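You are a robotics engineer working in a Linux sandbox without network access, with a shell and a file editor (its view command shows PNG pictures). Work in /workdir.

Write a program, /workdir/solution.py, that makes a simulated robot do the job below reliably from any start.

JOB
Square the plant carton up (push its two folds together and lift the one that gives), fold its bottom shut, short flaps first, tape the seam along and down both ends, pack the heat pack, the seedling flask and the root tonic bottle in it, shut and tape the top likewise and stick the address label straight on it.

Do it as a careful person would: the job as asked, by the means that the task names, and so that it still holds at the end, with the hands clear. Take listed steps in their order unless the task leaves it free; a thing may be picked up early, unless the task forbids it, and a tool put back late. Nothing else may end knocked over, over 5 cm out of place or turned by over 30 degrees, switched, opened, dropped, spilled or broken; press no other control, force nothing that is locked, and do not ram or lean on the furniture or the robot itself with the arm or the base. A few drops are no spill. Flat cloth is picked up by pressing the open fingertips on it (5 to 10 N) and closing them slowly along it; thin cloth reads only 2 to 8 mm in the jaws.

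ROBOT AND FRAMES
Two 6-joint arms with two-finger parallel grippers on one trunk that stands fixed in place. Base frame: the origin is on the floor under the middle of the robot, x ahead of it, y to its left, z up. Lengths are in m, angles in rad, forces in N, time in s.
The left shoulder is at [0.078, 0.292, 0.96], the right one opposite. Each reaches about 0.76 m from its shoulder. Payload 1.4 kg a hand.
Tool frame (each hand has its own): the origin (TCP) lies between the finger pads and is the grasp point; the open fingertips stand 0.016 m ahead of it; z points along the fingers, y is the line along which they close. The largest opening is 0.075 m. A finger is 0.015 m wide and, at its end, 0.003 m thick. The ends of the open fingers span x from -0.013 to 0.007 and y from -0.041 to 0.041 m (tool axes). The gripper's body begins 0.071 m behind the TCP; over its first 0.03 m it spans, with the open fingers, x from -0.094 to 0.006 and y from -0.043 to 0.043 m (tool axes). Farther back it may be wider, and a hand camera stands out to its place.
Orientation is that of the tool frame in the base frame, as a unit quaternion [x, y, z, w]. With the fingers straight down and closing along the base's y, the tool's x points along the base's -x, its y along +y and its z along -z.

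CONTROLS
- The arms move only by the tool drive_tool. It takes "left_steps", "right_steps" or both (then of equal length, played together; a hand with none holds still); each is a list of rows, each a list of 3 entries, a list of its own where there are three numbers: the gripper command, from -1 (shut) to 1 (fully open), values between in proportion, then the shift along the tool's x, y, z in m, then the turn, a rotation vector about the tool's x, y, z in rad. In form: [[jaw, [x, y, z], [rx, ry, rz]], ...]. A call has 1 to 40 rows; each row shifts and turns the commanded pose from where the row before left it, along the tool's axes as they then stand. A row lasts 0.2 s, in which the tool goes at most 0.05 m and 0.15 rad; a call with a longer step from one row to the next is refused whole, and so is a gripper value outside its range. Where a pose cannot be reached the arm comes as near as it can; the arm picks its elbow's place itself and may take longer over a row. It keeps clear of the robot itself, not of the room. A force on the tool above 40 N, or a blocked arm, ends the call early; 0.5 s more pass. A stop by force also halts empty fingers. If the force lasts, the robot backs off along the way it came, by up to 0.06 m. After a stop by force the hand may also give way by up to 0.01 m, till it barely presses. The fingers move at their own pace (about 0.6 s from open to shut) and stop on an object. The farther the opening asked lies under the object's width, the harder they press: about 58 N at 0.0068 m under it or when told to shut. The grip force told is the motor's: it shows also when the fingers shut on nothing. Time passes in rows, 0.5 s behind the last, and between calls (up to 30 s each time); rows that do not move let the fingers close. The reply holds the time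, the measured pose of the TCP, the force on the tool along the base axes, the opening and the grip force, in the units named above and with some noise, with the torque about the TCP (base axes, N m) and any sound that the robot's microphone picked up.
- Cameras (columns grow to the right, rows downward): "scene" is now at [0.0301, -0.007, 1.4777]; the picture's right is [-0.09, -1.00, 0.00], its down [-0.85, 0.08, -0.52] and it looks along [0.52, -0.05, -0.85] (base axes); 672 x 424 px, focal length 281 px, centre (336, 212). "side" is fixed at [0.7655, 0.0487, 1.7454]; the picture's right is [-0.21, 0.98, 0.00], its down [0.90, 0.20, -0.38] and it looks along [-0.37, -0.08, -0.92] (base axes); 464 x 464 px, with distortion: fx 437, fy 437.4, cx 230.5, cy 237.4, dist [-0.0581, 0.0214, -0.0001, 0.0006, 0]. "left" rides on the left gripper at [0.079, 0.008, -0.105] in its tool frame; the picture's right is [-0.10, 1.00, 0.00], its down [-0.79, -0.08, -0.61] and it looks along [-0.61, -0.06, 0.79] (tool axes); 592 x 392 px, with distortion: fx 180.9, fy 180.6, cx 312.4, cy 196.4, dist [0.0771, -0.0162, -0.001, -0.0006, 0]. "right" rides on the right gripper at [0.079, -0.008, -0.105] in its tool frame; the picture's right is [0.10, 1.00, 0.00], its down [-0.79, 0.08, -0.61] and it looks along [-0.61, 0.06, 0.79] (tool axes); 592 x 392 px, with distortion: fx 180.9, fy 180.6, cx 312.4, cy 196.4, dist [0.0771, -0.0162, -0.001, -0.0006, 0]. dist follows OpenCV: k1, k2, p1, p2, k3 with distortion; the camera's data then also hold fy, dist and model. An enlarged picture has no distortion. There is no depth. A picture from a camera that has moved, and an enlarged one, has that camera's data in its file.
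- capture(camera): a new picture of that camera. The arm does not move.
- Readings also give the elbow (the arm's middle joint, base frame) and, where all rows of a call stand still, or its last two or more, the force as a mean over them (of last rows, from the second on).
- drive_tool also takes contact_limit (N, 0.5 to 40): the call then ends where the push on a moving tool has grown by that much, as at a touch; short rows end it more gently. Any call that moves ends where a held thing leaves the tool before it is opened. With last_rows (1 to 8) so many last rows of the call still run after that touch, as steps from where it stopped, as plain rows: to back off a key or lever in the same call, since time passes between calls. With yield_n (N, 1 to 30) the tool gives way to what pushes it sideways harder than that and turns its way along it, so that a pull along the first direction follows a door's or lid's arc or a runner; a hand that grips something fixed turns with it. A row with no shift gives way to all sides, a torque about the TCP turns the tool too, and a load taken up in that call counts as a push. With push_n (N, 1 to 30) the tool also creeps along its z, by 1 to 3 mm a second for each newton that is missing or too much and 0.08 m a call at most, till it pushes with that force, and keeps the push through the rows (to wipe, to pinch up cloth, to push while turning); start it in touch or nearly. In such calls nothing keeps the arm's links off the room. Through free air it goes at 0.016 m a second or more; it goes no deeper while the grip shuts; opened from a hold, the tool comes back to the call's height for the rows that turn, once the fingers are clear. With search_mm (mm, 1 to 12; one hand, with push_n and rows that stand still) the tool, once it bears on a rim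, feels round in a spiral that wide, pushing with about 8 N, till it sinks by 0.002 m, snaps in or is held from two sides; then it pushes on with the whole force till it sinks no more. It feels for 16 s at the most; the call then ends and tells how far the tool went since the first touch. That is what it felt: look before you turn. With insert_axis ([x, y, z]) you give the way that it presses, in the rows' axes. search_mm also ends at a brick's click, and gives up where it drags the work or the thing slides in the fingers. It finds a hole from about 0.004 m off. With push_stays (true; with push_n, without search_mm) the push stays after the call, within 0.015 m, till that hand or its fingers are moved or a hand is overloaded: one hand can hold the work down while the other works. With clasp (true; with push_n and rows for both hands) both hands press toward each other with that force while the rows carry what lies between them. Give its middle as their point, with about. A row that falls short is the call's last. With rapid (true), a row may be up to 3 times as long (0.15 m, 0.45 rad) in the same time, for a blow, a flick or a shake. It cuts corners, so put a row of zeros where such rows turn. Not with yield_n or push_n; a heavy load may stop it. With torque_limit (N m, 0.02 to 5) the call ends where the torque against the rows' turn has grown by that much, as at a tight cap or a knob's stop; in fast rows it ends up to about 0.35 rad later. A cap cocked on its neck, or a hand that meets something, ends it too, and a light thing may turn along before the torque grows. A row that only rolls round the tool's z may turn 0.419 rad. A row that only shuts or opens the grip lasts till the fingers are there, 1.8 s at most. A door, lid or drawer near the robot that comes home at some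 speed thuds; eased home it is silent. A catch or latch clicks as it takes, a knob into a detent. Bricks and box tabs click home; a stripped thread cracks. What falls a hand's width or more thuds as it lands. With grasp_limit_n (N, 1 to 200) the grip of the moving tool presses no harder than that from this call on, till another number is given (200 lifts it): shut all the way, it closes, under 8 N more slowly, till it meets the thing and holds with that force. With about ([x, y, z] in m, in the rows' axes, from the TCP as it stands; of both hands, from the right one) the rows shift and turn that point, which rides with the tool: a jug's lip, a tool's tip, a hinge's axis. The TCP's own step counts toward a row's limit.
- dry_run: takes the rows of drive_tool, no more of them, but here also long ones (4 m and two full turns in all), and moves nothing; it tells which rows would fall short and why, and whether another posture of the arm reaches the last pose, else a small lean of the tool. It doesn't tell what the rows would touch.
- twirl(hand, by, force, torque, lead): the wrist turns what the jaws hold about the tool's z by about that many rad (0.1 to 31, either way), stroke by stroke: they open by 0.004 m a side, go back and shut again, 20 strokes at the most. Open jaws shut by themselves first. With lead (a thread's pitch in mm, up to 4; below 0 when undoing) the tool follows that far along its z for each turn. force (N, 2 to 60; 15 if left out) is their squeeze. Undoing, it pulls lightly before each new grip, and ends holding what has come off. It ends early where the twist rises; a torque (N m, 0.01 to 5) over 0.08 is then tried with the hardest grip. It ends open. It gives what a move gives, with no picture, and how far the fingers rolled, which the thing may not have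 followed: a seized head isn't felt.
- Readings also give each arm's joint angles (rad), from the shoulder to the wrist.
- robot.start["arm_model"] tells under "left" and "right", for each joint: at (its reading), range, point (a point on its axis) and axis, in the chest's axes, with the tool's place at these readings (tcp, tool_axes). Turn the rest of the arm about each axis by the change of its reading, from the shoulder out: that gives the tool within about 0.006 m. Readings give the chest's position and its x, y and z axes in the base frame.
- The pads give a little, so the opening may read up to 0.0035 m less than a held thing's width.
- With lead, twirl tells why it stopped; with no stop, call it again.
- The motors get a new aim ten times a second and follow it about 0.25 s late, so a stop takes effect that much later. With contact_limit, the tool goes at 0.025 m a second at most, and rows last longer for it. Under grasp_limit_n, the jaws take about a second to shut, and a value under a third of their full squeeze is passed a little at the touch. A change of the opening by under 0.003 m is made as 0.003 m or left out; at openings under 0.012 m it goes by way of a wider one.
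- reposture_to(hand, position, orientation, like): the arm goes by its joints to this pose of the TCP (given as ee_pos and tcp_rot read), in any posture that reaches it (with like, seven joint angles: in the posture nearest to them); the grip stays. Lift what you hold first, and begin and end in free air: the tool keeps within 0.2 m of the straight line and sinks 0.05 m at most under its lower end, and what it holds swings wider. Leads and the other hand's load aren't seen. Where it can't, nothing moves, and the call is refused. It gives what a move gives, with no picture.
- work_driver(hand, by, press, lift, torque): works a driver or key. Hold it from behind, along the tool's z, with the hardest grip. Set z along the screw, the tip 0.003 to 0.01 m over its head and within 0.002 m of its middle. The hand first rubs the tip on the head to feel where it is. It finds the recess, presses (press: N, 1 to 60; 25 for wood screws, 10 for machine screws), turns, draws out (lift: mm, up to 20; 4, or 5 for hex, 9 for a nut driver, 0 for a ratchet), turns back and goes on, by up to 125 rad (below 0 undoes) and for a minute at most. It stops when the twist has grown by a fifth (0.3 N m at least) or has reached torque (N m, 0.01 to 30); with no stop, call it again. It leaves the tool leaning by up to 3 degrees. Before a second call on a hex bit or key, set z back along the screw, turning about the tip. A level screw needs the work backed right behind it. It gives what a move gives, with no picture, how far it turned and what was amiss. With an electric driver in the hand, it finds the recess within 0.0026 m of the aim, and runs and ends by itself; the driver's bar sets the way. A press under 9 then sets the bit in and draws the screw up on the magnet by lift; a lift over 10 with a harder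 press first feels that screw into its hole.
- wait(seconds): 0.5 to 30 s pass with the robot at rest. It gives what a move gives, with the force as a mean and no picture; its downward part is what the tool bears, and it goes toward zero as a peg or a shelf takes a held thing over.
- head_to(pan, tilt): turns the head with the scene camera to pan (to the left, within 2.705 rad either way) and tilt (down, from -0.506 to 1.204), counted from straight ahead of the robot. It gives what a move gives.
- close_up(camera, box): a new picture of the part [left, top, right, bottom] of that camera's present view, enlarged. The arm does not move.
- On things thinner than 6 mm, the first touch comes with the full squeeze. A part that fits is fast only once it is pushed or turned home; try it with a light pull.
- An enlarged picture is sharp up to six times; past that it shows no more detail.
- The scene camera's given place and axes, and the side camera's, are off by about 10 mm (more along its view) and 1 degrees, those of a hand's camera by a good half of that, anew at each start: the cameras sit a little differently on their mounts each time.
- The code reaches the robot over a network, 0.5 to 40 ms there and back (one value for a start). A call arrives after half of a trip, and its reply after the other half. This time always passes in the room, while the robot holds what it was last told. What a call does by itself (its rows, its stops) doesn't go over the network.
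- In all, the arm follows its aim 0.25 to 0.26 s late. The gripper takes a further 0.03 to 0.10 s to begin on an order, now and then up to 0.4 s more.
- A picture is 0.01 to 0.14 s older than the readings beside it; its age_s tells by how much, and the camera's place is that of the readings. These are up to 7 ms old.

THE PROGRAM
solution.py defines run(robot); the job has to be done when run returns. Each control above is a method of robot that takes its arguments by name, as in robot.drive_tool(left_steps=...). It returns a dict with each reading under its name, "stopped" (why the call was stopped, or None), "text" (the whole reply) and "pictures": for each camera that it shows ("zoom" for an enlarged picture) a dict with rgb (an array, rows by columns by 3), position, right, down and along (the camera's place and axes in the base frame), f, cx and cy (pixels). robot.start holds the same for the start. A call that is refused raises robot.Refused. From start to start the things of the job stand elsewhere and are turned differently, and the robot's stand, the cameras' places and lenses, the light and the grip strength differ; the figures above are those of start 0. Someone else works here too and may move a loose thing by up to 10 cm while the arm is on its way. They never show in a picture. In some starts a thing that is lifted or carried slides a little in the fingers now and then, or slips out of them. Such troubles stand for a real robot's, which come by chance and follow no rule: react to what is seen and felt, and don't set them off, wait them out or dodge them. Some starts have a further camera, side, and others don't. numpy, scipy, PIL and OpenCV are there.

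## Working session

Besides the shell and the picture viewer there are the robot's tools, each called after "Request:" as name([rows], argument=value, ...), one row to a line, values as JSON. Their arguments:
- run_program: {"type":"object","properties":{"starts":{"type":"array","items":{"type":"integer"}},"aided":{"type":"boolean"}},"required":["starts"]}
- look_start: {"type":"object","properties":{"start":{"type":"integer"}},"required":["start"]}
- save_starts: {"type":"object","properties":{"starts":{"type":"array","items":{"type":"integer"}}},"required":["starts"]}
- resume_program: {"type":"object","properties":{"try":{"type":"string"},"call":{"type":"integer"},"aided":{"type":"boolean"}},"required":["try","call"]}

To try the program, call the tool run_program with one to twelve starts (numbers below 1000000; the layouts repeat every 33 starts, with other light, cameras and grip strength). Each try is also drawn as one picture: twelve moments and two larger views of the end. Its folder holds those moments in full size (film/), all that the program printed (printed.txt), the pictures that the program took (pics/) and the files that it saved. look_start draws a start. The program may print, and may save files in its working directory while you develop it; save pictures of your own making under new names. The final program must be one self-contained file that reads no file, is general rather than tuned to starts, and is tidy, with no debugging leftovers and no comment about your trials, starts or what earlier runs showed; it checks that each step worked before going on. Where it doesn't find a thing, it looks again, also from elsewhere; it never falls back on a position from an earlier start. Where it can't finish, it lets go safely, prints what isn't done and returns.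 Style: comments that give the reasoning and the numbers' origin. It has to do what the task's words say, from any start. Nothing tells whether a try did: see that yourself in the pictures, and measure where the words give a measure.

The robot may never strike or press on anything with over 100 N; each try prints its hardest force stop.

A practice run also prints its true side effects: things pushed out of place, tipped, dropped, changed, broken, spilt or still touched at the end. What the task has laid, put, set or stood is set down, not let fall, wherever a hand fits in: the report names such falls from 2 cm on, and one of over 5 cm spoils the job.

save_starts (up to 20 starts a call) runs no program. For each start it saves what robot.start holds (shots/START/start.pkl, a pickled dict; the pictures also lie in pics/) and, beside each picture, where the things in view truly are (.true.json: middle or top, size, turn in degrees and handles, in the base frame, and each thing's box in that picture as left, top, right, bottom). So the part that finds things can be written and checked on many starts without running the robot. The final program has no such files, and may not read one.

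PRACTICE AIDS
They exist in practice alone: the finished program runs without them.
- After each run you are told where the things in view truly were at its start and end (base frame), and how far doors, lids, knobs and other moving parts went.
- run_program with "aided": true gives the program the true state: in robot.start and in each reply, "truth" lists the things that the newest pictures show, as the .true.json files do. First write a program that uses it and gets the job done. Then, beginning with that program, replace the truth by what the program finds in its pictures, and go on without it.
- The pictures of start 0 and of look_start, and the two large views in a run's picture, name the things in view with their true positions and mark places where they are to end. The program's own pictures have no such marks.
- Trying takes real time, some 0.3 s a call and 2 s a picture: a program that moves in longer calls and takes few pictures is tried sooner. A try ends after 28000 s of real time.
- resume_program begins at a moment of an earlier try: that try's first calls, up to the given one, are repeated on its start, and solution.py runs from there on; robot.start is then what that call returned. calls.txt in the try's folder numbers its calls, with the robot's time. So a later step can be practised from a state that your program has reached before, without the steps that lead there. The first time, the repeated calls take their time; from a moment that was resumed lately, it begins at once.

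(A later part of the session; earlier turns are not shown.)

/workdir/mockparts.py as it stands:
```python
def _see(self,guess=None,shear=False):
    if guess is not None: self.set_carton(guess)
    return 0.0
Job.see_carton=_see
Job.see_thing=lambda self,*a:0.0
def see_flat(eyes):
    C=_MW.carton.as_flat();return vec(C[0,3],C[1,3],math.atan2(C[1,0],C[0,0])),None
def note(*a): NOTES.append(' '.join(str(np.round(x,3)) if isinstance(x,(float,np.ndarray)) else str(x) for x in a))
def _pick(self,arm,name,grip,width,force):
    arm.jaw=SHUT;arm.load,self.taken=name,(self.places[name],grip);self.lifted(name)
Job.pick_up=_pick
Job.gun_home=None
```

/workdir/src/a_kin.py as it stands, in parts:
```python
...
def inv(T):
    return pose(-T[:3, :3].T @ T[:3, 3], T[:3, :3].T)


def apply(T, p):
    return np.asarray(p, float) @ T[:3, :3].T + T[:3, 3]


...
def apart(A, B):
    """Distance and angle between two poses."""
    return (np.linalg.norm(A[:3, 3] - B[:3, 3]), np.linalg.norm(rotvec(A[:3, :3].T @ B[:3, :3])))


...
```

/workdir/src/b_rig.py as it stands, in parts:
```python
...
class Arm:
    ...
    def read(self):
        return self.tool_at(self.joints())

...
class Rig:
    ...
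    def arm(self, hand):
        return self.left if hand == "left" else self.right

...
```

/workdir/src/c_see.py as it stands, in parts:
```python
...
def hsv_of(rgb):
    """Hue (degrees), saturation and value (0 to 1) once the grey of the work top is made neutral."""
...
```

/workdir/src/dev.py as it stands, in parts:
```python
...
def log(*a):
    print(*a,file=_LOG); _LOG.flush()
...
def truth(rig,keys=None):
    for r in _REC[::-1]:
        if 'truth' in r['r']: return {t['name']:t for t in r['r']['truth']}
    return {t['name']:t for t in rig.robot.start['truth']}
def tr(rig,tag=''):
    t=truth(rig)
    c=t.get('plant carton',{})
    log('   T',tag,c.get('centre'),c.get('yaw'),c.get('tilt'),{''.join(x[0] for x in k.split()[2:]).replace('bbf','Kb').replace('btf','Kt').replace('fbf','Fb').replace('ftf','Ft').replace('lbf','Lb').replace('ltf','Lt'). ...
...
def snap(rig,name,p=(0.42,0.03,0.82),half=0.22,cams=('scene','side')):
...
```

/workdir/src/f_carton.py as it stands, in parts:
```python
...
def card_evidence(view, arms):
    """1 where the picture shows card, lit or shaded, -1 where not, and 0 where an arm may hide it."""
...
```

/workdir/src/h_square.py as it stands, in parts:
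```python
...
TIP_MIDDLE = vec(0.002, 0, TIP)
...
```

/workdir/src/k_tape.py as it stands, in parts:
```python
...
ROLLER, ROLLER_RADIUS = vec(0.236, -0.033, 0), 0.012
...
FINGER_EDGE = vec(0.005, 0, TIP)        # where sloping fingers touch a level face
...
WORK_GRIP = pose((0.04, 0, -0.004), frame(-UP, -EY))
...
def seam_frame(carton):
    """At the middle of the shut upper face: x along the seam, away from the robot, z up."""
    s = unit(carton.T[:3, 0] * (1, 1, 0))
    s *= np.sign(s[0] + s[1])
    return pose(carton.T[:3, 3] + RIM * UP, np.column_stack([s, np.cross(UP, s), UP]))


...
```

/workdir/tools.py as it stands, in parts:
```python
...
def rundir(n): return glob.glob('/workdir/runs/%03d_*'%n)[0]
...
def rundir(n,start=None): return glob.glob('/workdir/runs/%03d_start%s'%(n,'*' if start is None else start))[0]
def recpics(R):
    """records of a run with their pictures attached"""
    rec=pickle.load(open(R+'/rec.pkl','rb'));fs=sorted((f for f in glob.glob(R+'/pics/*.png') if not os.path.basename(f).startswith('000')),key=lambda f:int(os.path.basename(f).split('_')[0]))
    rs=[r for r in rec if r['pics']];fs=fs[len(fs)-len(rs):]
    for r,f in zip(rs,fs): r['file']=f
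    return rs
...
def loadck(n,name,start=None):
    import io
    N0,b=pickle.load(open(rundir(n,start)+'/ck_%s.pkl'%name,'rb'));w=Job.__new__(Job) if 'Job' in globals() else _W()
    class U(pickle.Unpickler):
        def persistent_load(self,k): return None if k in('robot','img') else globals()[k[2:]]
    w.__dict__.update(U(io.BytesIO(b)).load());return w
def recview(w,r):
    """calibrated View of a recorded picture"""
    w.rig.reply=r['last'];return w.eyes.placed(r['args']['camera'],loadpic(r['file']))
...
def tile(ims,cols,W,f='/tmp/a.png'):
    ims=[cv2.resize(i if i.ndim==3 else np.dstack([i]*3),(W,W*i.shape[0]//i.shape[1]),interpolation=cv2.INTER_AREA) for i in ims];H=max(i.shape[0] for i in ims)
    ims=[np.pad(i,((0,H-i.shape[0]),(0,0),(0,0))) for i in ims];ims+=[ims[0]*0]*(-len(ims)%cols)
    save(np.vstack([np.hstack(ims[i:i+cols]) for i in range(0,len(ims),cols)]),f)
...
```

```bash
cd /workdir && sed -n '/^.564/,$p' runs/087_start36/log.txt | grep -v "^ *File\|^   I\|see " | cut -c1-160 | head -32; grep MISHAP -B2 -A2 runs/087_start36/log.txt | head -20 | cut -c1-250; grep "steer" runs/087_start37/log.txt | cut -c1-130 | sed -n '1,6p;18,24p'; cd runs/087_start36; ../../mont 2 640 s_459* s_484* s_613* film/$(ls film | sed -n 11p)
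```

```text
[564] steer [ 0.0218  0.012  -0.4887  0.55   -8.    ] [0.0149 0.0017 0.0129] None
[565] steer [ 0.0532  0.012  -0.6981  0.55   -8.    ] [0.0392 0.0065 0.0113] None
[566] steer [ 0.0846  0.012  -0.9076  0.55   -8.    ] [0.0629 0.0104 0.0082] None
[575] steer [ 0.1006  0.012  -0.9076  0.55   -8.    ] [0.0755 0.0089 0.0072] None
[576] steer [ 0.1006  0.012  -0.9076  0.55   -2.5   ] [ 0.0873 -0.0009  0.0095] None
[577] steer [ 0.1046  0.0095 -0.9076  0.55   -2.5   ] [ 0.0912 -0.0012  0.0094] None
[578] steer [ 0.1086  0.0095 -0.9076  0.55   -2.5   ] [ 0.0939 -0.0016  0.0092] None
[579] steer [ 0.1126  0.0095 -0.9076  0.55   -2.5   ] [ 0.0986 -0.001   0.0091] None
[580] steer [ 0.1166  0.0095 -0.9076  0.55   -2.5   ] [ 0.1024 -0.0012  0.0089] None
[581] steer [ 0.1206  0.0095 -0.9076  0.55   -2.5   ] [ 0.1065 -0.001   0.0092] None
[582] steer [ 0.1246  0.0095 -0.9076  0.55   -2.5   ] [ 0.1105 -0.0005  0.0093] None
[583] steer [ 0.1286  0.0095 -0.9076  0.55   -2.5   ] [0.1153 0.001  0.0089] None
[584] steer [ 0.1326  0.0095 -0.9076  0.55   -2.5   ] [ 0.136   0.0013 -0.0182] None
[585] steer [ 0.1266 -0.012  -0.9076 -1.     -0.55  ] [ 0.1267 -0.0014 -0.04  ] None
[586] steer [ 0.1266 -0.012  -0.9076 -3.     -0.55  ] [ 0.1253 -0.0012 -0.0407] None
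[587] steer [ 0.1253 -0.012  -0.9076 -5.7    -0.55  ] [ 0.1228 -0.0016 -0.0396] None
[588] steer [ 0.1253 -0.035  -0.9076 -5.7    -0.55  ] [ 0.1225 -0.0015 -0.0538] None
[589] steer [ 0.1253 -0.055  -0.9076 -5.7    -0.55  ] [ 0.1219 -0.0017 -0.0736] None
[590] steer [ 0.1253 -0.055  -0.9076  0.      0.    ] [ 0.126  -0.002  -0.0734] None
[591] steer [ 0.1453 -0.045  -0.733   0.      0.    ] [ 0.1388  0.0056 -0.0767] None
[592] steer [ 0.1503  0.06   -0.4363  0.      0.    ] [0.1499 0.0033 0.0298] None
[607] carton False [ 0.4525 -0.1312  0.871 ] 90.71090654301827 fill 0.913 off 0.2197
[608] carton True [ 0.4531 -0.1319  0.871 ] 90.71090654301827 fill 0.909 off 0.2198
   T  [0.368, -0.109, 0.871] -102.0 90 {'Rb': 93.3, 'Rt': 0.0, 'rw': 87.4}
CKPT 6 613
===== 6 turn_on_end cpu 71
[613] carry 3 5 -0.14627397711129694
   T  [0.368, -0.109, 0.871] -102.0 90 {'Rb': 93.3, 'Rt': 0.0, 'rw': 87.4}
Traceback (most recent call last):
[76] pick gun 0.0218 0.022
  !! call 79 drive_tool stopped in row 9 (left hand): the held thing left the tool; the commanded pose is now the measured one []
[79] MISHAP stopped in row 9 (left hand): the held thing left the tool; the commanded pose is now the measured one
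   T  [0.432, 0.06, 0.742] -57.0 0 {}
   I heat pack [0.628, 0.202, 0.751] y-160 t0; flask [0.387, 0.236, 0.779] y-88 t0; bottle [0.644, 0.113, 0.781] y-167 t0; label [0.4, -0.296, 0.815] y-104 t0; gun [0.25, 0.542, 0.769] y-23 t0;
--
[92] see gun left [0.2565 0.5338] -21.76792038059562 share 0.55 moved 0.0563
[94] see gun left [0.2584 0.5366] -21.84144738234349 share 0.83 moved 0.0531
[94] MISHAP the gun has been moved
   T  [0.432, 0.06, 0.742] -57.0 0 {}
   I heat pack [0.628, 0.202, 0.751] y-160 t0; flask [0.387, 0.236, 0.779] y-88 t0; bottle [0.644, 0.113, 0.781] y-167 t0; label [0.4, -0.296, 0.815] y-104 t0; gun [0.25, 0.542, 0.769] y-23 t0;
--
[190] pick bottle 0.0363 0.038
  !! call 191 drive_tool stopped in row 4 (left hand): the held thing left the tool; the commanded pose is now the measured one []
[191] MISHAP stopped in row 4 (left hand): the held thing left the tool; the commanded pose is now the measured one
   T  None None None {'Kb': 0.0, 'Kt': 0.0, 'bw': 178.0, 'Fb': 0.0, 'Ft': 0.0, 'Lb': 0.0, 'Lt': 0.0, 'lw': 2.0}
   I heat pack [0.579, 0.389, 0.751] y-170 t0; flask [0.34, 0.389, 0.779] y-74 t0; bottle [0.637, 0.115, 0.781] y-167 t0; label [0.4, -0.296, 0.815] y-104 t0;
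--
[473] pick gun 0.0218 0.022
  !! call 483 drive_tool stopped in row 3 (right hand): the arm was blocked (hand on something outside); the commanded pose is now the measured one []
[371] steer [-0.1255 -0.055   0.1396  0.      0.    ] [-0.1229 -0.0012 -0.0521] None
[372] steer [-0.1255 -0.055   0.1396  2.      0.    ] [-0.1138  0.0012 -0.0502] None
[373] steer [-0.1138 -0.055   0.1396  4.      0.    ] [-0.1103 -0.     -0.0525] None
[374] steer [-0.1138 -0.055   0.1396  5.7     0.55  ] [-0.1091  0.0007 -0.0521] None
[375] steer [-0.1138 -0.04    0.1396  5.7     1.1   ] [-0.1082  0.0003 -0.0365] rip
[376] steer [-0.1138 -0.022   0.1396  5.7     1.1   ] [-0.1081  0.0001 -0.0194] rip
[391] steer [ 0.0006  0.012  -0.2793  0.55   -8.    ] [ 0.0018 -0.0001  0.0121] rip, rip
[392] steer [ 0.032   0.012  -0.4887  0.55   -8.    ] [0.0305 0.0027 0.0103] rip
[393] steer [ 0.0634  0.012  -0.6981  0.55   -8.    ] [0.0574 0.0047 0.0083] rip, rip
[394] steer [ 0.0948  0.012  -0.9076  0.55   -8.    ] [0.0939 0.001  0.0061] rip
[400] steer [ 0.1108  0.012  -0.9076  0.55   -8.    ] [0.1082 0.0004 0.0063] None
[401] steer [ 0.1108  0.012  -0.9076  0.55   -2.5   ] [0.1074 0.0002 0.0083] None
[402] steer [ 0.1148  0.0083 -0.9076  0.55   -2.5   ] [ 0.1143 -0.0001  0.0082] None
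```

View /tmp/a.png

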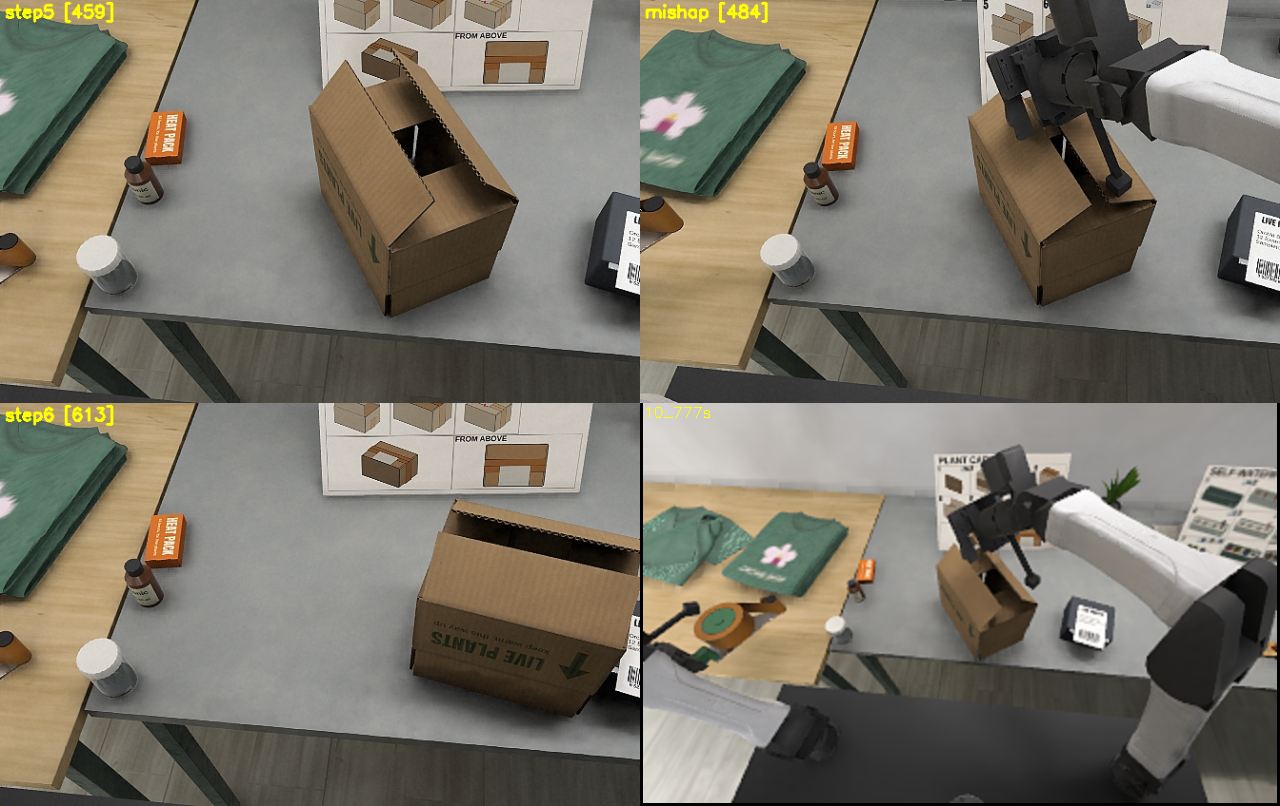

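```bash
cd /workdir && cat > exp/b2.py <<'EOF'
exec(open('tools.py').read())
def show(run,start,ck,a,b):
    w=loadck(run,ck,start);R=pickle.load(open(rundir(run,start)+'/rec.pkl','rb'));S=seam_frame(w.carton)
    for r in R:
        if a<=r['n']<=b and r['name'] in('drive_tool','wait') and 'right_steps' in r['args']:
            w.rig.reply=r['last'];M=w.rig.right.read()
            print(r['n'],apply(inv(S)@M,FINGER_EDGE).round(4),'aim',apply(inv(S)@r['aim']['right'],FINGER_EDGE).round(3),'a%.1f'%math.degrees(apart(M,r['aim']['right'])[1]),r['r']['right_contact_force'],r['r']['left_opening'],r['r'].get('heard'))
show(87,36,'5',476,484);print();show(87,36,'5',526,540);print();show(87,37,'5',354,368)
EOF
python3 exp/b2.py; grep -h "heard\|sound" -o runs/087_start36/calls.txt | head -3; ls runs/087_start36/film; python3 - <<'EOF'
import pickle,glob
for d in sorted(glob.glob('/workdir/runs/087_*')):
    R=pickle.load(open(d+'/rec.pkl','rb'))
    print(d[-2:],[(r['n'],r['r']['heard']) for r in R if r['r'].get('heard') and 'rip' not in r['r']['heard']],[(r['n'],r['r']['stopped'][:60]) for r in R if r['r']['stopped'] and 'block' not in r['r']['stopped']])
EOF
```

```text
476 [0.0432 0.0003 0.0858] aim [ 0.04 -0.    0.09] a1.5 [10.6, 7.2, 4.8] 0.0218 None
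477 [0.0431 0.0004 0.0586] aim [0.04 0.   0.06] a1.3 [8.4, 6.5, 3.4] 0.0218 None
478 [ 0.039  -0.0029  0.0563] aim [0.04 0.   0.06] a0.6 [-1.2, -2.1, -0.5] 0.0218 None
479 [ 0.0396 -0.0008  0.0603] aim [0.04 0.   0.06] a0.1 [-4.9, -3.7, -2.9] 0.0218 None
480 [0.0434 0.0005 0.0492] aim [0.04  0.    0.042] a1.2 [1.0, -0.4, 3.7] 0.0218 None
481 [0.0388 0.0006 0.0313] aim [0.04 0.   0.03] a0.2 [1.2, 0.5, 10.3] 0.0218 None
482 [0.0382 0.0002 0.0148] aim [0.04  0.    0.015] a0.3 [0.5, 0.5, 12.5] 0.0218 None
483 [0.0643 0.0042 0.0261] aim [ 0.04  0.   -0.  ] a7.7 [1.8, 0.8, 1.3] 0.0218 None

526 [ 0.0144 -0.0034  0.0571] aim [ 0.014 -0.003  0.06 ] a0.1 [4.5, 3.5, 0.7] 0.0218 None
527 [ 0.0134 -0.0034  0.0599] aim [ 0.014 -0.003  0.06 ] a0.5 [3.3, 2.4, -2.3] 0.0218 None
528 [ 0.0158 -0.0038  0.0607] aim [ 0.014 -0.003  0.06 ] a0.3 [-3.5, -2.4, -0.1] 0.0218 None
529 [ 0.0138 -0.0031  0.059 ] aim [ 0.014 -0.003  0.06 ] a0.3 [0.1, 0.0, -1.2] 0.0218 None
530 [ 0.0169 -0.0041  0.0451] aim [ 0.014 -0.003  0.042] a1.0 [-3.6, -1.9, -0.3] 0.0218 None
531 [ 0.0115 -0.0043  0.0232] aim [ 0.014 -0.003  0.03 ] a1.5 [2.0, 0.7, 8.0] 0.0218 None
532 [ 0.0104 -0.0027  0.0084] aim [ 0.014 -0.003  0.015] a1.3 [0.6, 0.4, 12.0] 0.0218 None
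533 [ 0.0097 -0.0021  0.0003] aim [ 0.014 -0.003 -0.   ] a1.3 [-3.1, -1.8, 17.9] 0.0218 None
535 [ 0.0149 -0.0006  0.0005] aim [ 0.014 -0.003 -0.   ] a1.3 [-6.5, 0.2, 11.3] 0.0218 None
536 [ 0.0154 -0.0008 -0.0007] aim [ 0.014 -0.003 -0.   ] a1.3 [-3.2, -0.2, 12.4] 0.0218 None

354 [ 0.0401 -0.0008  0.0883] aim [0.04 0.   0.09] a0.8 [-4.6, -5.0, -1.6] 0.0218 None
355 [ 0.0405 -0.001   0.0533] aim [0.04 0.   0.06] a1.2 [4.7, 2.6, 1.9] 0.0218 None
356 [0.04   0.0012 0.0615] aim [0.04 0.   0.06] a0.4 [5.2, 3.8, 1.7] 0.0218 None
357 [ 0.0394 -0.      0.0605] aim [0.04 0.   0.06] a0.5 [0.5, 0.9, 1.0] 0.0218 None
358 [0.0432 0.0012 0.0463] aim [0.04  0.    0.042] a1.3 [5.6, 4.0, 2.5] 0.0218 None
359 [ 0.0394 -0.0013  0.0273] aim [0.04 0.   0.03] a0.6 [2.7, 3.2, 9.5] 0.0218 None
360 [ 0.0391 -0.0005  0.0115] aim [0.04  0.    0.015] a0.8 [2.1, 2.4, 13.3] 0.0218 None
361 [ 0.0389  0.0005 -0.0018] aim [ 0.04  0.   -0.  ] a1.1 [0.9, 1.7, 14.2] 0.0218 None
363 [ 0.0409  0.0021 -0.0018] aim [ 0.04  0.   -0.  ] a0.7 [-5.8, -0.4, 9.0] 0.0218 None
364 [ 0.0403  0.0017 -0.0026] aim [ 0.04  0.   -0.  ] a0.6 [4.5, 2.1, 15.3] 0.0218 None
00_0s.png
01_41s.png
02_68s.png
03_109s.png
04_174s.png
05_264s.png
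06_353s.png
07_429s.png
08_533s.png
09_661s.png
10_777s.png
11_916s.png
36 [] [(79, 'stopped in row 9 (left hand): the held thing left the tool; '), (191, 'stopped in row 4 (left hand): the held thing left the tool; ')]
37 [(414, 'snap'), (669, 'snap')] []
39 [] []
42 [] []
51 [] []
53 [] []
61 [] []
65 [] []
```

```bash
cd /workdir && cat > exp/p1.py <<'EOF'
def main(w):
    a=w.rig.left;p=apply(a.read(),apply(inv(WORK_GRIP),ROLLER))
    snap(w.rig,'a',p+(0,0,0.04),0.12,('scene','left'));snap(w.rig,'b',p+(0,0,0.04),0.12,('side','right'))
    t=truth(w.rig);log(t.get('green tape gun'));log(a.read()@inv(WORK_GRIP));tr(w.rig)
    log([k for k in t])
EOF
./mk exp/p1.py 87 5 36
```

```text
resume try runs/087_start36 call 459
```

Request:
resume_program(try="runs/087_start36", call=547, aided=true)

```text
start 36: the program ran to its end; ended at 826 s after 5 calls; force stops 0; side effects: mo carton back bottom is still touched; mo carton front bottom is still touched; mo gun is still touched; picture: runs/088_start36/film.png
truly, at the start (base frame, m): plant carton middle [0.432, 0.06, 0.742], turned -57.0 degrees; heat pack middle [0.628, 0.202, 0.751], turned -160.0 degrees; plant carton inside top [0.39, 0.033, 0.818], turned -57.0 degrees; seedling flask middle [0.387, 0.236, 0.779], turned -88.0 degrees; root tonic bottle middle [0.644, 0.113, 0.781], turned -167.0 degrees; address label middle [0.4, -0.296, 0.815], turned -104.0 degrees; plant carton left bottom flap middle [0.337, 0.04, 0.748], turned to 0.0 degrees (shut 90.0, open 0.0); plant carton left wall middle [0.412, 0.089, 0.748], turned to 2.0 degrees (shut 90.0, open 0.0); plant carton front bottom flap middle [0.353, 0.009, 0.742], turned to 0.0 degrees (shut 90.0, open 0.0); plant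 carton back bottom flap middle [0.434, -0.117, 0.751], turned to 0.0 degrees (shut 90.0, open 0.0); plant carton left top flap middle [0.488, 0.138, 0.748], turned to 0.0 degrees (shut 90.0, open 0.0); plant carton front top flap middle [0.51, 0.111, 0.742], turned to 0.0 degrees (shut 90.0, open 0.0); plant carton back wall middle [0.513, -0.066, 0.751], turned to 178.0 degrees (shut 90.0, open 0.0); label feeder middle [0.425, -0.303, 0.777], turned -104.0 degrees; green tape gun middle [0.494, 0.368, 0.769], turned 0.0 degrees; plant carton back top flap middle [0.592, -0.015, 0.751], turned to 0.0 degrees (shut 90.0, open 0.0)
truly, at the end (base frame, m): plant carton middle [0.392, 0.062, 0.871], turned -146.0 degrees; heat pack middle [0.579, 0.389, 0.751], turned -170.0 degrees; seedling flask middle [0.34, 0.389, 0.779], turned -74.0 degrees; root tonic bottle middle [0.48, 0.387, 0.781], turned -136.0 degrees; address label middle [0.4, -0.296, 0.815], turned -104.0 degrees; plant carton left bottom flap middle [0.494, 0.04, 0.922], turned to 91.8 degrees (shut 90.0, open 0.0); plant carton back bottom flap middle [0.454, -0.035, 0.927], turned to 90.5 degrees (shut 90.0, open 0.0); plant carton front bottom flap middle [0.413, 0.03, 0.927], turned to 90.4 degrees (shut 90.0, open 0.0); green tape gun middle [0.273, -0.113, 1.042], turned -3.0 degrees; plant carton left wall middle [0.526, 0.06, 0.871], turned to 88.7 degrees (shut 90.0, open 0.0); plant carton back wall middle [0.476, -0.067, 0.871], turned to 91.3 degrees (shut 90.0, open 0.0); plant carton right bottom flap middle [0.373, -0.045, 0.921], turned to 93.4 degrees (shut 90.0, open 0.0); plant carton right wall middle [0.342, -0.066, 0.871], turned to 88.7 degrees (shut 90.0, open 0.0); plant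 carton front top flap middle [0.392, 0.062, 0.778], turned to 0.4 degrees (shut 90.0, open 0.0); plant carton right top flap middle [0.341, -0.066, 0.782], turned to -0.0 degrees (shut 90.0, open 0.0); label feeder middle [0.425, -0.303, 0.777], turned -104.0 degrees
truly, parts that move: plant carton left bottom flap turns from 90 (shut) to 0 (open) degrees: 0 at the start, 0 to 156.4 on the way, 91.8 at the end; plant carton left wall turns from 90 (shut) to 0 (open) degrees: 2 at the start, 2 to 135 on the way, 88.7 at the end; plant carton front bottom flap turns from 90 (shut) to 0 (open) degrees: 0 at the start, -0.7 to 90.4 on the way, 90.4 at the end; plant carton back bottom flap turns from 90 (shut) to 0 (open) degrees: 0 at the start, -6 to 90.5 on the way, 90.5 at the end; plant carton left top flap turns from 90 (shut) to 0 (open) degrees: 0 at the start, 0 to 0 on the way, 0 at the end; plant carton front top flap turns from 90 (shut) to 0 (open) degrees: 0 at the start, -2.7 to 1.2 on the way, 0.4 at the end; plant carton back wall turns from 90 (shut) to 0 (open) degrees: 178 at the start, 45 to 178 on the way, 91.3 at the end; plant carton back top flap turns from 90 (shut) to 0 (open) degrees: 0 at the start, 0 to 3.2 on the way, 1.2 at the end
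```

```bash
cd /workdir/runs/088_start36 && cat log.txt | cut -c1-420 | head -12; ../../mont 1 1300 s_*a.png s_*b.png
```

```text
{'name': 'green tape gun', 'centre': [0.273, -0.113, 1.042], 'size': [0.307, 0.125, 0.058], 'yaw': -3.0, 'tilt': 95, 'foot_top_z': [0.879, 1.204], 'handles': [[0.272, -0.103, 1.136]]}
[[ 0.1051 -0.8287 -0.5498  0.2913]
 [ 0.0708 -0.5452  0.8353 -0.1062]
 [-0.9919 -0.1267  0.0014  1.1462]
 [ 0.      0.      0.      1.    ]]
   T  [0.392, 0.062, 0.871] -146.0 90 {'Kb': 90.5, 'Kt': 1.2, 'bw': 91.3, 'Fb': 90.4, 'Lb': 91.8, 'Lt': 0.0, 'lw': 88.7, 'Rb': 93.4, 'rw': 88.7}
['plant carton', 'heat pack', 'plant carton inside', 'seedling flask', 'root tonic bottle', 'address label', 'plant carton left bottom flap', 'plant carton back bottom flap', 'plant carton front bottom flap', 'green tape gun', 'plant carton left wall', 'plant carton back wall', 'plant carton right bottom flap', 'plant carton right wall', 'plant carton left top flap', 'plant carton back top flap']
```

View /tmp/a.png

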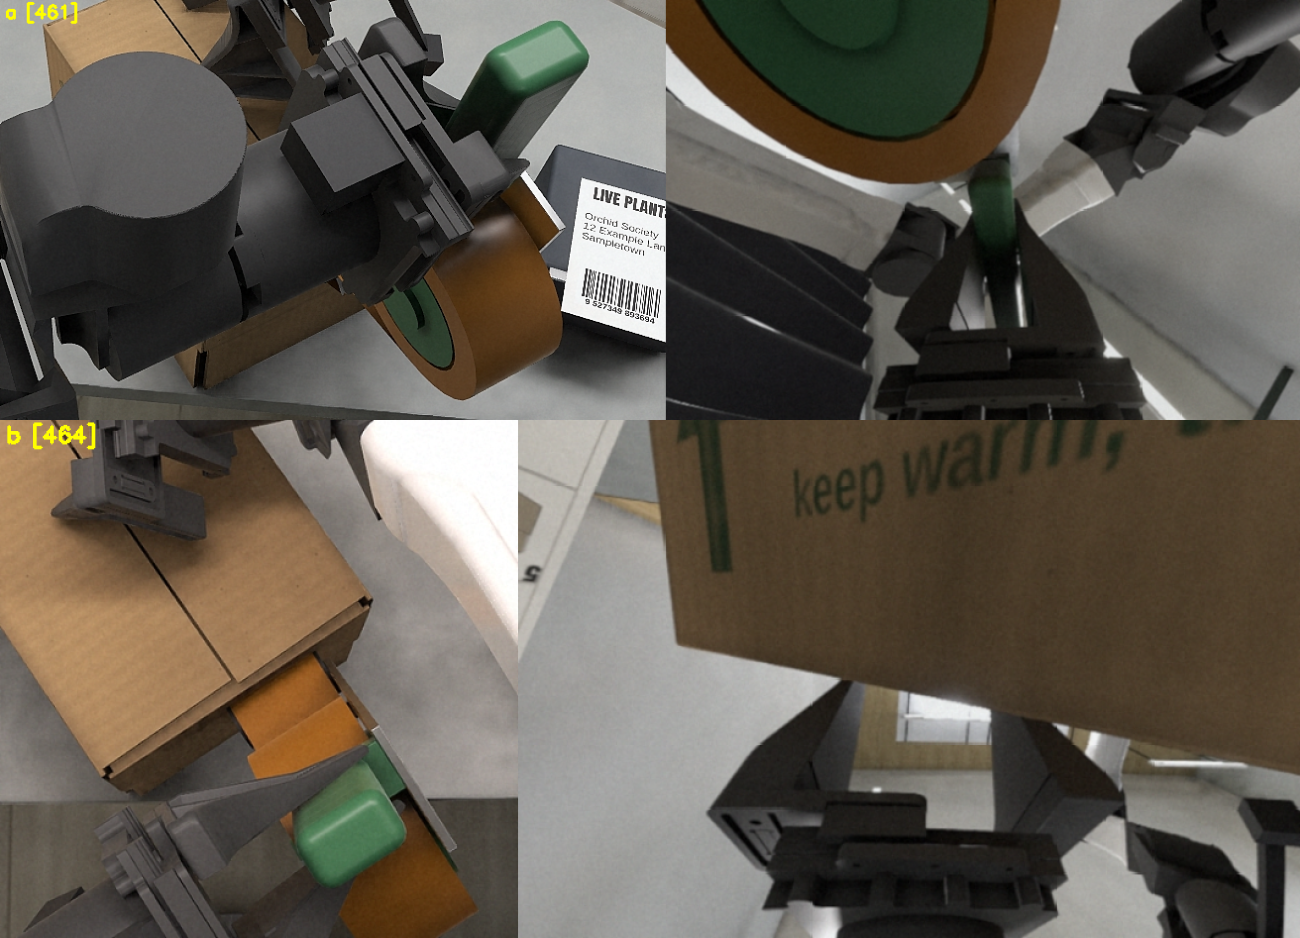

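```bash
cd /workdir && sed -n '/===== 1/,/===== 2/p' runs/087_start39/log.txt | grep -v "^ *File\|^    \|see label\|carton F" | cut -c1-200 | head -36; sed -n '60,130p' src/f_things.py
```

```text
===== 1 make_room cpu 21
[100] room 0.128295072641088 0.4537049273589123
[100] fetch bottle 0.0085
[100] spot bottle [0.388 0.547] 0.015
[102] see bottle left [0.5204 0.4055] -9.735807514596583 share 0.88 moved 0.0029
[109] pick bottle 0.0366 0.038
[120] see heat pack scene [0.7058 0.2988] 163.6409304494954 share 1.00 moved 0.0001
[121] see flask scene [0.4475 0.3812] -0.6870410944792911 share 0.95 moved 0.0001
[123] see bottle scene [0.3976 0.5491] -11.974793313748599 share 0.91 moved 0.0098
[123] fetch flask 0.0085
[123] spot flask [0.468 0.487] 0.015
[125] see flask left [0.4373 0.3828] 1.4034811467839723 share 0.47 moved 0.0103
[126] see flask scene [0.4922 0.4306] -3.122241395790859 share 0.30 moved 0.0666
[128] see flask left [0.4414 0.3828] 1.2525371980030164 share 0.97 moved 0.0063
[134] pick flask 0.0519 0.053
[148] see heat pack scene [0.7057 0.2989] 163.66616824422906 share 1.00 moved 0.0001
[150] see bottle scene [0.3976 0.5491] -11.611576692400238 share 0.91 moved 0.0001
[151] see flask scene [0.4734 0.4894] -1.8836153464485461 share 0.85 moved 0.0059
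[151] fetch heat pack 0.008281772419943396
[151] spot heat pack [0.388 0.547] 0.005147652873184341
[153] see heat pack left [0.7031 0.2978] 161.3220378529064 share 0.74 moved 0.0029
[162] pick heat pack 0.0489 0.05
[177] see bottle scene [0.3915 0.644 ] -0.9540317606430201 share 0.30 moved 0.0951
[178] see flask scene [0.4734 0.4894] -2.159512227700439 share 0.85 moved 0.0000
[179] see heat pack scene [0.4108 0.5707] 43.27640230064644 share 0.82 moved 0.0329
[182] see bottle scene [0.3915 0.644 ] -1.3359175782676642 share 0.30 moved 0.0951
[183] see flask scene [0.4734 0.4894] -1.8017886479790686 share 0.85 moved 0.0000
[184] see heat pack scene [0.4109 0.5708] 43.30354175394419 share 0.81 moved 0.0002
   T  [0.476, 0.211, 0.742] -84.0 0 {'Lb': 0.0}
   I heat pack [0.406, 0.557, 0.773] y37 t32; flask [0.475, 0.489, 0.779] y-115 t0; bottle [0.459, 0.599, 0.759] y-50 t90; label [0.456, -0.205, 0.815] y-92 t0; gun [0.205, 0.789, 0.769] y-23 t0;
CKPT 2 185
===== 2 square_up cpu 28
    n = math.ceil((max(np.linalg.norm(part.T[:2, 3]) + np.linalg.norm(part.half) for _, part, _ in PARTS[name]) + rim) / cell)
    kernel = plan_grid(-n * cell, (n + 0.5) * cell, -n * cell, (n + 0.5) * cell, 0.0, cell)
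    grid = plan_grid(*(np.asarray(region) + n * cell * vec(-1, 1, -1, 1)), FRAME_Z[name], cell)
    sight = grid.mean((0, 1)) - view.T[:3, 3]
    scores = np.zeros((len(yaws), len(grid) - 2 * n, grid.shape[1] - 2 * n), np.float32)
    for colour, part, _ in PARTS[name]:
        plan = view.sample(maps[colour], grid + part.T[2, 3] * UP)
        slant = vec(-1, 0, 1)[:, None, None, None] * sight * part.half[2] / abs(sight[2])     # its sides show too
        for score, yaw in zip(scores, yaws):
            p = np.abs((kernel + slant) @ rot(UP, yaw) - part.T[:3, 3])[..., :2]
            out = (np.linalg.norm(p, axis=3) - part.half[0] if part.is_round else (p - part.half[:2]).max(3)).min(0)
            inside = np.clip(0.5 - out / cell, 0, 1)
            ring = np.clip(0.5 - (out - rim) / cell, 0, 1) - inside
            score += cv2.filter2D(plan, -1, inside / inside.sum() - ring / ring.sum())[n:-n, n:-n]
    best, score, grid, places = scores.argmax(0), scores.max(0), grid[n:-n, n:-n, :2], []
    for _ in range(count):
        at = np.unravel_index(np.argmax(score), score.shape)
        places.append(vec(*grid[at], yaws[best[at]]))
        score[np.linalg.norm(grid - grid[at], axis=2) < 0.012] = -9
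    return places


def silhouette(view, T, part):
    """Points along the outline that this convex part shows, with their tangents and inward directions."""
    if part.is_round:
        points = [(math.cos(a), math.sin(a), z) for a in np.arange(20) * math.pi / 10 for z in (-1, 1)]
    else:
        points = [(a, b, z) for a in (-1, 1) for b in (-1, 1) for z in (-1, 1)]
    points = apply(part.T, np.array(points) * part.half)
    ring = points[cv2.convexHull(view.project(apply(T, points)).astype(np.float32), returnPoints=False).ravel()]
    return along_edges([(a, b, unit(part.T[:3, 3] - (a + b) / 2)) for a, b in zip(ring, np.roll(ring, 1, 0))
                        if np.linalg.norm(a - b) > 0.002], 0.003)


def fit_parts(view, maps, parts, placed, spread):
    """Adjust x, with this spread, until the parts at placed(x) fit the picture.

    Returns the pose and the share of the outline that the picture bears out.
    """
    x = np.zeros(len(spread))
    for reach in (0.006, 0.003, 0.0015):
        T, seen = placed(x), []
        scale = view.f[0] / np.linalg.norm(T[:3, 3] - view.T[:3, 3])
        for colour, part, sharp in parts:
            if sharp:
                points, tangents, inward = silhouette(view, T, part)
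                ok, found, normal = find_edges(view, blur(maps[colour], 0.7), apply(T, points), tangents @ T[:3, :3].T,
                                               inward @ T[:3, :3].T, max(1.5, reach * scale), 0.2)
                seen.append((points, found, normal, ok))
        points, found, normal, ok = map(np.concatenate, zip(*seen))
        x = robust_fit(lambda x: np.sum((view.project(apply(placed(x), points)) - found) * normal, 1)[ok],
                       x, spread, scale=max(0.5, reach * scale / 3))
    return placed(x), ok.mean()


def find_thing(view, name, region, yaws=None):
    """The pose of this thing within the region (x from, to, y from, to), and the share of its outline seen."""
    maps, fits = colour_maps(view, plan_grid(*(np.asarray(region) + vec(-1, 1, -1, 1) * 0.03), TABLE, 0.005)), []
    for place in likely_places(view, maps, name, region, np.radians(YAWS[name] if yaws is None else yaws), 3):
        fits.append(fit_parts(view, maps, PARTS[name], lambda x: flat_pose(*(place + x), FRAME_Z[name]), (0.01, 0.01, 0.15)))
    return max(fits, key=lambda fit: fit[1] + 0.1 * (fit is fits[0]))


def find_table(view):
    """The x of the work top's front edge, where the dark floor ends, and the y at which the wooden bench adjoins it."""
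    rgb, grid = np.log(blur(view.rgb.astype(np.float32), 0.7) + 2), plan_grid(0.20, 0.46, -0.5, 0.25, TABLE, 0.004)
    light = view.sample(rgb[..., 2], grid)
    edge = grid[1 + np.argmax(np.median(light[2:] - light[:-2], 1)), 0, 0]
    grid = plan_grid(edge - 0.08, edge + 0.6, 0.25, 0.72, TABLE, 0.004)
    wood = view.sample(rgb[..., 0] - rgb[..., 2], grid)
    return edge, grid[0, 3 + np.argmax(np.median(wood[:, 6:] - wood[:, :-6], 0)), 1]
```

```bash
cd /workdir && sed -n '1,62p' src/d_room.py; cat > exp/b3.py <<'EOF'
exec(open('tools.py').read())
ims=[]
for s,n in ((42,178),(42,193),(53,214),(51,0)):
    w=loadck(87,'2',s);rs=recpics(rundir(87,s))
    r=[r for r in rs if r['n']==n] or [rs[-3]]
    v=recview(w,r[0]);e=card_evidence(v,np.zeros((0,4)))
    ims+=[v.rgb,cv2.cvtColor(((e+1)*127).astype(np.uint8),cv2.COLOR_GRAY2RGB)]
    h,sa,va=hsv_of(v.rgb);H,W=h.shape;print([(round(float(h[y,x])),round(float(sa[y,x]),2),round(float(va[y,x]),2)) for y,x in ((H//2,W//2),(H//3,W//2),(2*H//3,W//2))])
tile(ims,4,330)
EOF
python3 exp/b3.py
```

```text
# ----------------------------------------------------------------- clearance
# The gripper's outline was measured in enlarged pictures. Each finger is a wedge, straight along the
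# tool's +x side, where the camera stands out on its stalk.

FINGER = ((0.016, -0.003, 0.008, 0.003), (0.005, -0.014, 0.009, 0.004), (-0.006, -0.025, 0.010, 0.006),
          (-0.023, -0.043, 0.010, 0.015), (-0.040, -0.062, 0.010, 0.025), (-0.052, -0.090, 0.010, 0.028),
          (-0.066, -0.090, 0.010, 0.030))  # z, from x, to x, thickness


def hand_balls(opening):
    """Balls (x, y, z, radius) in the tool frame that stand for the gripper."""
    balls = [(x, s * (opening / 2 + y), z, 0.0) for z, x0, x1, thick in FINGER for s in (-1, 1) for y in (0, thick)
             for x in np.linspace(x0, x1, 2 + int((x1 - x0) / 0.03))]
    balls += [(x, y, -0.077, 0.010) for x in (-0.085, -0.057, -0.028, 0.0) for y in (-0.035, -0.012, 0.012, 0.035)]
    balls += [(-0.044, 0, z, 0.031) for z in (-0.10, -0.125)] + [(-0.08, 0, -0.098, 0.014)]
    balls += [(x, 0, -0.122, 0.008) for x in (-0.005, 0.012, 0.029, 0.046, 0.063)] + [(0.087, 0, -0.117, 0.021)]
    return np.array(balls)


FINGER_BALLS = np.count_nonzero(hand_balls(0)[:, 3] == 0)       # these come first


def arm_balls(hand, q):
    """Balls that stand for the wrist's motors and the two links."""
    _, (_, shoulder, elbow, pitch, wrist, _), axes = chain(hand, q)
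    balls = [(*wrist, 0.042), (*pitch, 0.045)] + [(*(wrist + 0.04 * axes[4]), 0.04)]
    balls += [(*(pitch + (elbow - pitch) * s), 0.045) for s in np.arange(1, 6) / 5]
    return np.array(balls + [(*(elbow + (shoulder - elbow) * s), 0.05) for s in (0.25, 0.5, 0.75)])


def placed_balls(T, balls):
    return np.column_stack([apply(T, balls[:, :3]), balls[:, 3]])


def body_balls(hand, T, opening):
    return np.vstack([placed_balls(T, hand_balls(opening)), arm_balls(hand, ik(hand, T)[0])])


def balls_gap(a, b):
    return (np.linalg.norm(a[:, None, :3] - b[:, :3], axis=2) - a[:, 3:] - b[:, 3]).min()


class Thing:
    """A box, or an upright cylinder, about the pose T."""

    def __init__(self, T, half, is_round=False):
        self.T, self.half, self.is_round = T, np.asarray(half, float), is_round

    def gap(self, balls):
        p = np.abs((balls[:, :3] - self.T[:3, 3]) @ self.T[:3, :3])
        if self.is_round:
            p = np.column_stack([np.hypot(p[:, 0], p[:, 1]) - self.half[0], p[:, 2] - self.half[2]])
        else:
            p = p - self.half
        return (np.linalg.norm(np.maximum(p, 0), axis=1) + np.minimum(p.max(1), 0) - balls[:, 3]).min()

    def rim(self):
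        """Points round its upper edge."""
        if self.is_round:
            return placed_balls(self.T, np.array([(math.cos(a), math.sin(a), 1, 0) for a in np.arange(16) * math.pi / 8]) * (*self.half, 0))
        return self.footprint() + vec(0, 0, self.half[2], 0)
[(269, 0.04, 0.13), (19, 0.09, 0.17), (31, 0.43, 0.43)]
[(32, 0.42, 0.65), (32, 0.41, 0.63), (32, 0.42, 0.63)]
[(30, 0.42, 0.62), (30, 0.41, 0.65), (30, 0.41, 0.63)]
[(32, 0.43, 0.4), (355, 0.03, 0.19), (31, 0.43, 0.46)]
```

View /tmp/a.png

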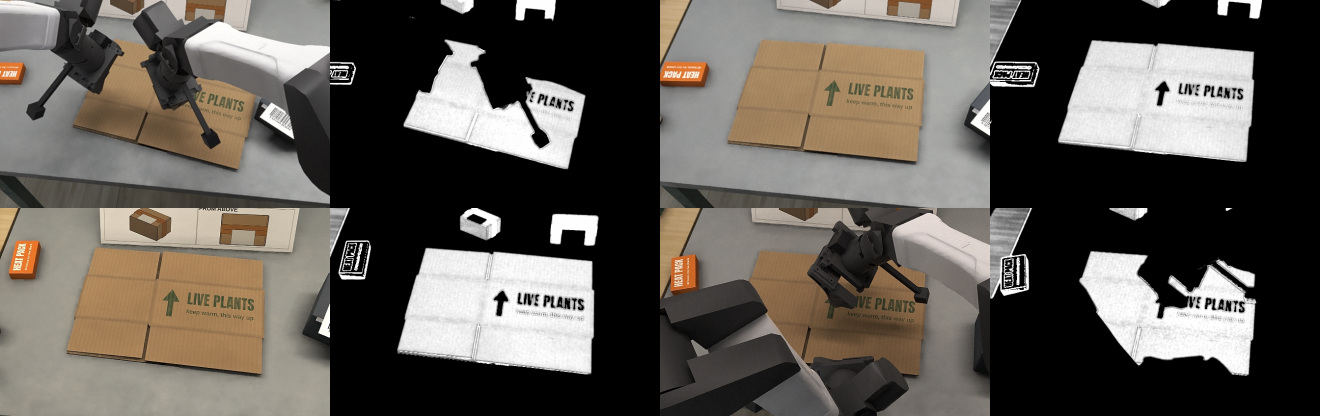

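```bash
cd /workdir && sed -n '62,105p' src/d_room.py; cat > exp/b2.py <<'EOF'
exec(open('tools.py').read())
def show(run,start,ck,a,b,h='left'):
    w=loadck(run,ck,start);R=pickle.load(open(rundir(run,start)+'/rec.pkl','rb'))
    for r in R:
        if a<=r['n']<=b and r['name'] in('drive_tool','wait') and h+'_steps' in r['args']:
            w.rig.reply=r['last'];M=w.rig.arm(h).read();A=r['aim'][h]
            print(r['n'],len(r['args'][h+'_steps']),apply(M,TIP_MIDDLE).round(4),'aim',apply(A,TIP_MIDDLE).round(3),'z',A[:3,2].round(2),'x',A[:3,0].round(2),r['r'][h+'_contact_force'],r['r'][h+'_opening'])
show(87,61,'1',143,152);print();show(87,65,'1',154,163);print();show(87,65,'1',209,216)
EOF
python3 exp/b2.py; grep -h "share \(0.[6-9]\|1\).* moved 0.\(0[2-9]\|[1-9]\)" runs/087_*/log.txt | cut -c1-100 | sort | uniq | head -20
```

```text
        return self.footprint() + vec(0, 0, self.half[2], 0)

    def shell(self):
        """Points round its top, its middle and its foot."""
        top = self.rim() if self.is_round else self.rim()[::2]
        return np.vstack([top - vec(0, 0, s * self.half[2], 0) for s in (0, 1, 2)])

    def footprint(self):
        """Balls along its outline, at half its height."""
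        if self.is_round:
            return np.array([[*self.T[:3, 3], self.half[0]]])
        s = np.linspace(-1, 1, 9)
        return placed_balls(self.T, np.array([(a, b, 0, 0) for a in s for b in s if 1 in (abs(a), abs(b))]) * (*self.half, 0))


# The robot's own platform, head pole and arm columns, fitted to what dry_run refuses.
OWN_BODY = [Thing(pose((0.0, 0.0, 0.75)), (0.16, 0.48, 0.10)), Thing(pose((0.0, 0.0, 1.1)), (0.045, 0.045, 0.5), True)]
OWN_COLUMNS = [Thing(pose((BASE_X, s * BASE_Y, 0.9)), (0.045, 0.045, 0.13), True) for s in (1, -1)]


def own_gap(balls):
    return min(clearance(balls, OWN_BODY), clearance(balls[:-4], OWN_COLUMNS))      # the last balls are the upper arm


def clearance(balls, things):
    return min((t.gap(balls) for t in things), default=1.0)


def tip_pose(point, R, at=(0.002, 0.0, TIP)):
    """The tool pose with axes R whose point at (the shut fingertips, unless given) lies at point."""
    return pose(point - R @ np.asarray(at, float), R)


def pointing(heading, slope, roll):
    """Tool axes with the fingers toward heading and down by slope; at roll 0 the camera is on top."""
    return rot(UP, heading) @ rot(EY, slope) @ frame(EX, -EY) @ rot(UP, roll)


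def lean_in(arm, T, point=None):
    """T, tipped about point, or its own origin, toward the arm's shoulder by as little as brings it well within reach."""
    point = T[:3, 3] if point is None else point
    axis = np.cross(point - (BASE_X, SIDE[arm.hand] * BASE_Y, 0), UP)
    tipped = (turned(T, point, axis, a) for a in np.radians(np.arange(0, 42, 2)))
    return next((P for P in tipped if arm.margin(P) > 0.1), T)
144 2 [0.7314 0.2695 0.7844] aim [0.729 0.269 0.777] z [ 0.7  -0.07 -0.71] x [-0.7   0.07 -0.71] [-14.3, -0.3, 1.6] 0.0
145 1 [0.7325 0.2695 0.7839] aim [0.729 0.269 0.777] z [ 0.7  -0.07 -0.71] x [-0.7   0.07 -0.71] [-5.6, 0.0, 1.7] 0.0
146 1 [0.727  0.2718 0.7747] aim [0.729 0.269 0.777] z [ 0.7  -0.07 -0.71] x [-0.7   0.07 -0.71] [5.1, -0.3, 0.1] 0.0
147 1 [0.7283 0.2685 0.776 ] aim [0.729 0.269 0.777] z [ 0.7  -0.07 -0.71] x [-0.7   0.07 -0.71] [11.4, 0.1, -1.2] 0.0
148 2 [0.7289 0.2686 0.7621] aim [0.729 0.269 0.762] z [ 0.7  -0.07 -0.71] x [-0.7   0.07 -0.71] [-3.6, 0.3, 2.9] 0.0
149 1 [0.7278 0.2678 0.7609] aim [0.729 0.269 0.762] z [ 0.7  -0.07 -0.71] x [-0.7   0.07 -0.71] [-8.3, 1.6, 6.1] 0.0
150 20 [0.5129 0.3211 0.7396] aim [0.536 0.321 0.762] z [ 0.7  -0.07 -0.71] x [-0.7   0.07 -0.71] [6.5, -1.6, -4.8] 0.0
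151 1 [0.5276 0.3211 0.7562] aim [0.536 0.321 0.762] z [ 0.7  -0.07 -0.71] x [-0.7   0.07 -0.71] [2.7, -0.2, -3.4] 0.0
152 1 [0.5369 0.3224 0.7933] aim [0.536 0.321 0.792] z [ 0.7  -0.07 -0.71] x [-0.7   0.07 -0.71] [1.7, -0.9, -4.7] 0.0

155 2 [0.6869 0.0062 0.7774] aim [0.684 0.008 0.777] z [ 0.66 -0.25 -0.71] x [-0.64 -0.68 -0.35] [-13.0, 6.4, 2.0] 0.0
156 1 [0.6791 0.0069 0.7665] aim [0.684 0.008 0.777] z [ 0.66 -0.25 -0.71] x [-0.64 -0.68 -0.35] [-4.8, 3.0, -0.4] 0.0
157 1 [0.6837 0.0104 0.7729] aim [0.684 0.008 0.777] z [ 0.66 -0.25 -0.71] x [-0.64 -0.68 -0.35] [-13.6, 5.2, -0.3] 0.0
158 1 [0.685  0.0082 0.7766] aim [0.684 0.008 0.777] z [ 0.66 -0.25 -0.71] x [-0.64 -0.68 -0.35] [9.0, -3.3, -2.8] 0.0
159 2 [0.6893 0.0067 0.7766] aim [0.684 0.008 0.762] z [ 0.66 -0.25 -0.71] x [-0.64 -0.68 -0.35] [-9.7, 3.0, 2.5] 0.0
160 1 [0.6845 0.0088 0.7622] aim [0.684 0.008 0.762] z [ 0.66 -0.25 -0.71] x [-0.64 -0.68 -0.35] [-1.5, 1.1, 4.6] 0.0
161 5 [0.6846 0.0581 0.7628] aim [0.684 0.058 0.762] z [ 0.66 -0.25 -0.71] x [-0.64 -0.68 -0.35] [12.1, -5.9, -0.2] 0.0
162 1 [0.6846 0.0561 0.7648] aim [0.684 0.058 0.762] z [ 0.66 -0.25 -0.71] x [-0.64 -0.68 -0.35] [12.8, -4.8, -2.4] 0.0
163 1 [0.6835 0.0568 0.7943] aim [0.684 0.058 0.792] z [ 0.66 -0.25 -0.71] x [-0.64 -0.68 -0.35] [-1.3, -0.6, -2.8] 0.0

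210 2 [0.6899 0.0479 0.7779] aim [0.691 0.046 0.777] z [ 0.67 -0.23 -0.71] x [-0.67  0.23 -0.71] [-16.5, 7.6, 1.5] 0.0
211 1 [0.6903 0.0459 0.777 ] aim [0.691 0.046 0.777] z [ 0.67 -0.23 -0.71] x [-0.67  0.23 -0.71] [-10.1, 3.9, 1.3] 0.0
212 2 [0.6897 0.045  0.7634] aim [0.691 0.046 0.762] z [ 0.67 -0.23 -0.71] x [-0.67  0.23 -0.71] [-3.8, 2.6, 2.5] 0.0
213 1 [0.6958 0.0423 0.7617] aim [0.691 0.046 0.762] z [ 0.67 -0.23 -0.71] x [-0.67  0.23 -0.71] [-7.5, 4.1, 4.8] 0.0
214 20 [0.679  0.2468 0.7412] aim [0.691 0.246 0.762] z [ 0.67 -0.23 -0.71] x [-0.67  0.23 -0.71] [6.9, -2.1, -1.5] 0.0
215 1 [0.6827 0.246  0.749 ] aim [0.691 0.246 0.762] z [ 0.67 -0.23 -0.71] x [-0.67  0.23 -0.71] [11.0, -0.8, -4.7] 0.0
216 1 [0.6876 0.2452 0.7873] aim [0.691 0.246 0.792] z [ 0.67 -0.23 -0.71] x [-0.67  0.23 -0.71] [12.8, -0.7, -3.5] 0.0
[179] see heat pack scene [0.4108 0.5707] 43.27640230064644 share 0.82 moved 0.0329
[212] see bottle scene [0.6165 0.1284] 3.620525507854619 share 0.87 moved 0.0421
[94] see gun left [0.2584 0.5366] -21.84144738234349 share 0.83 moved 0.0531
```

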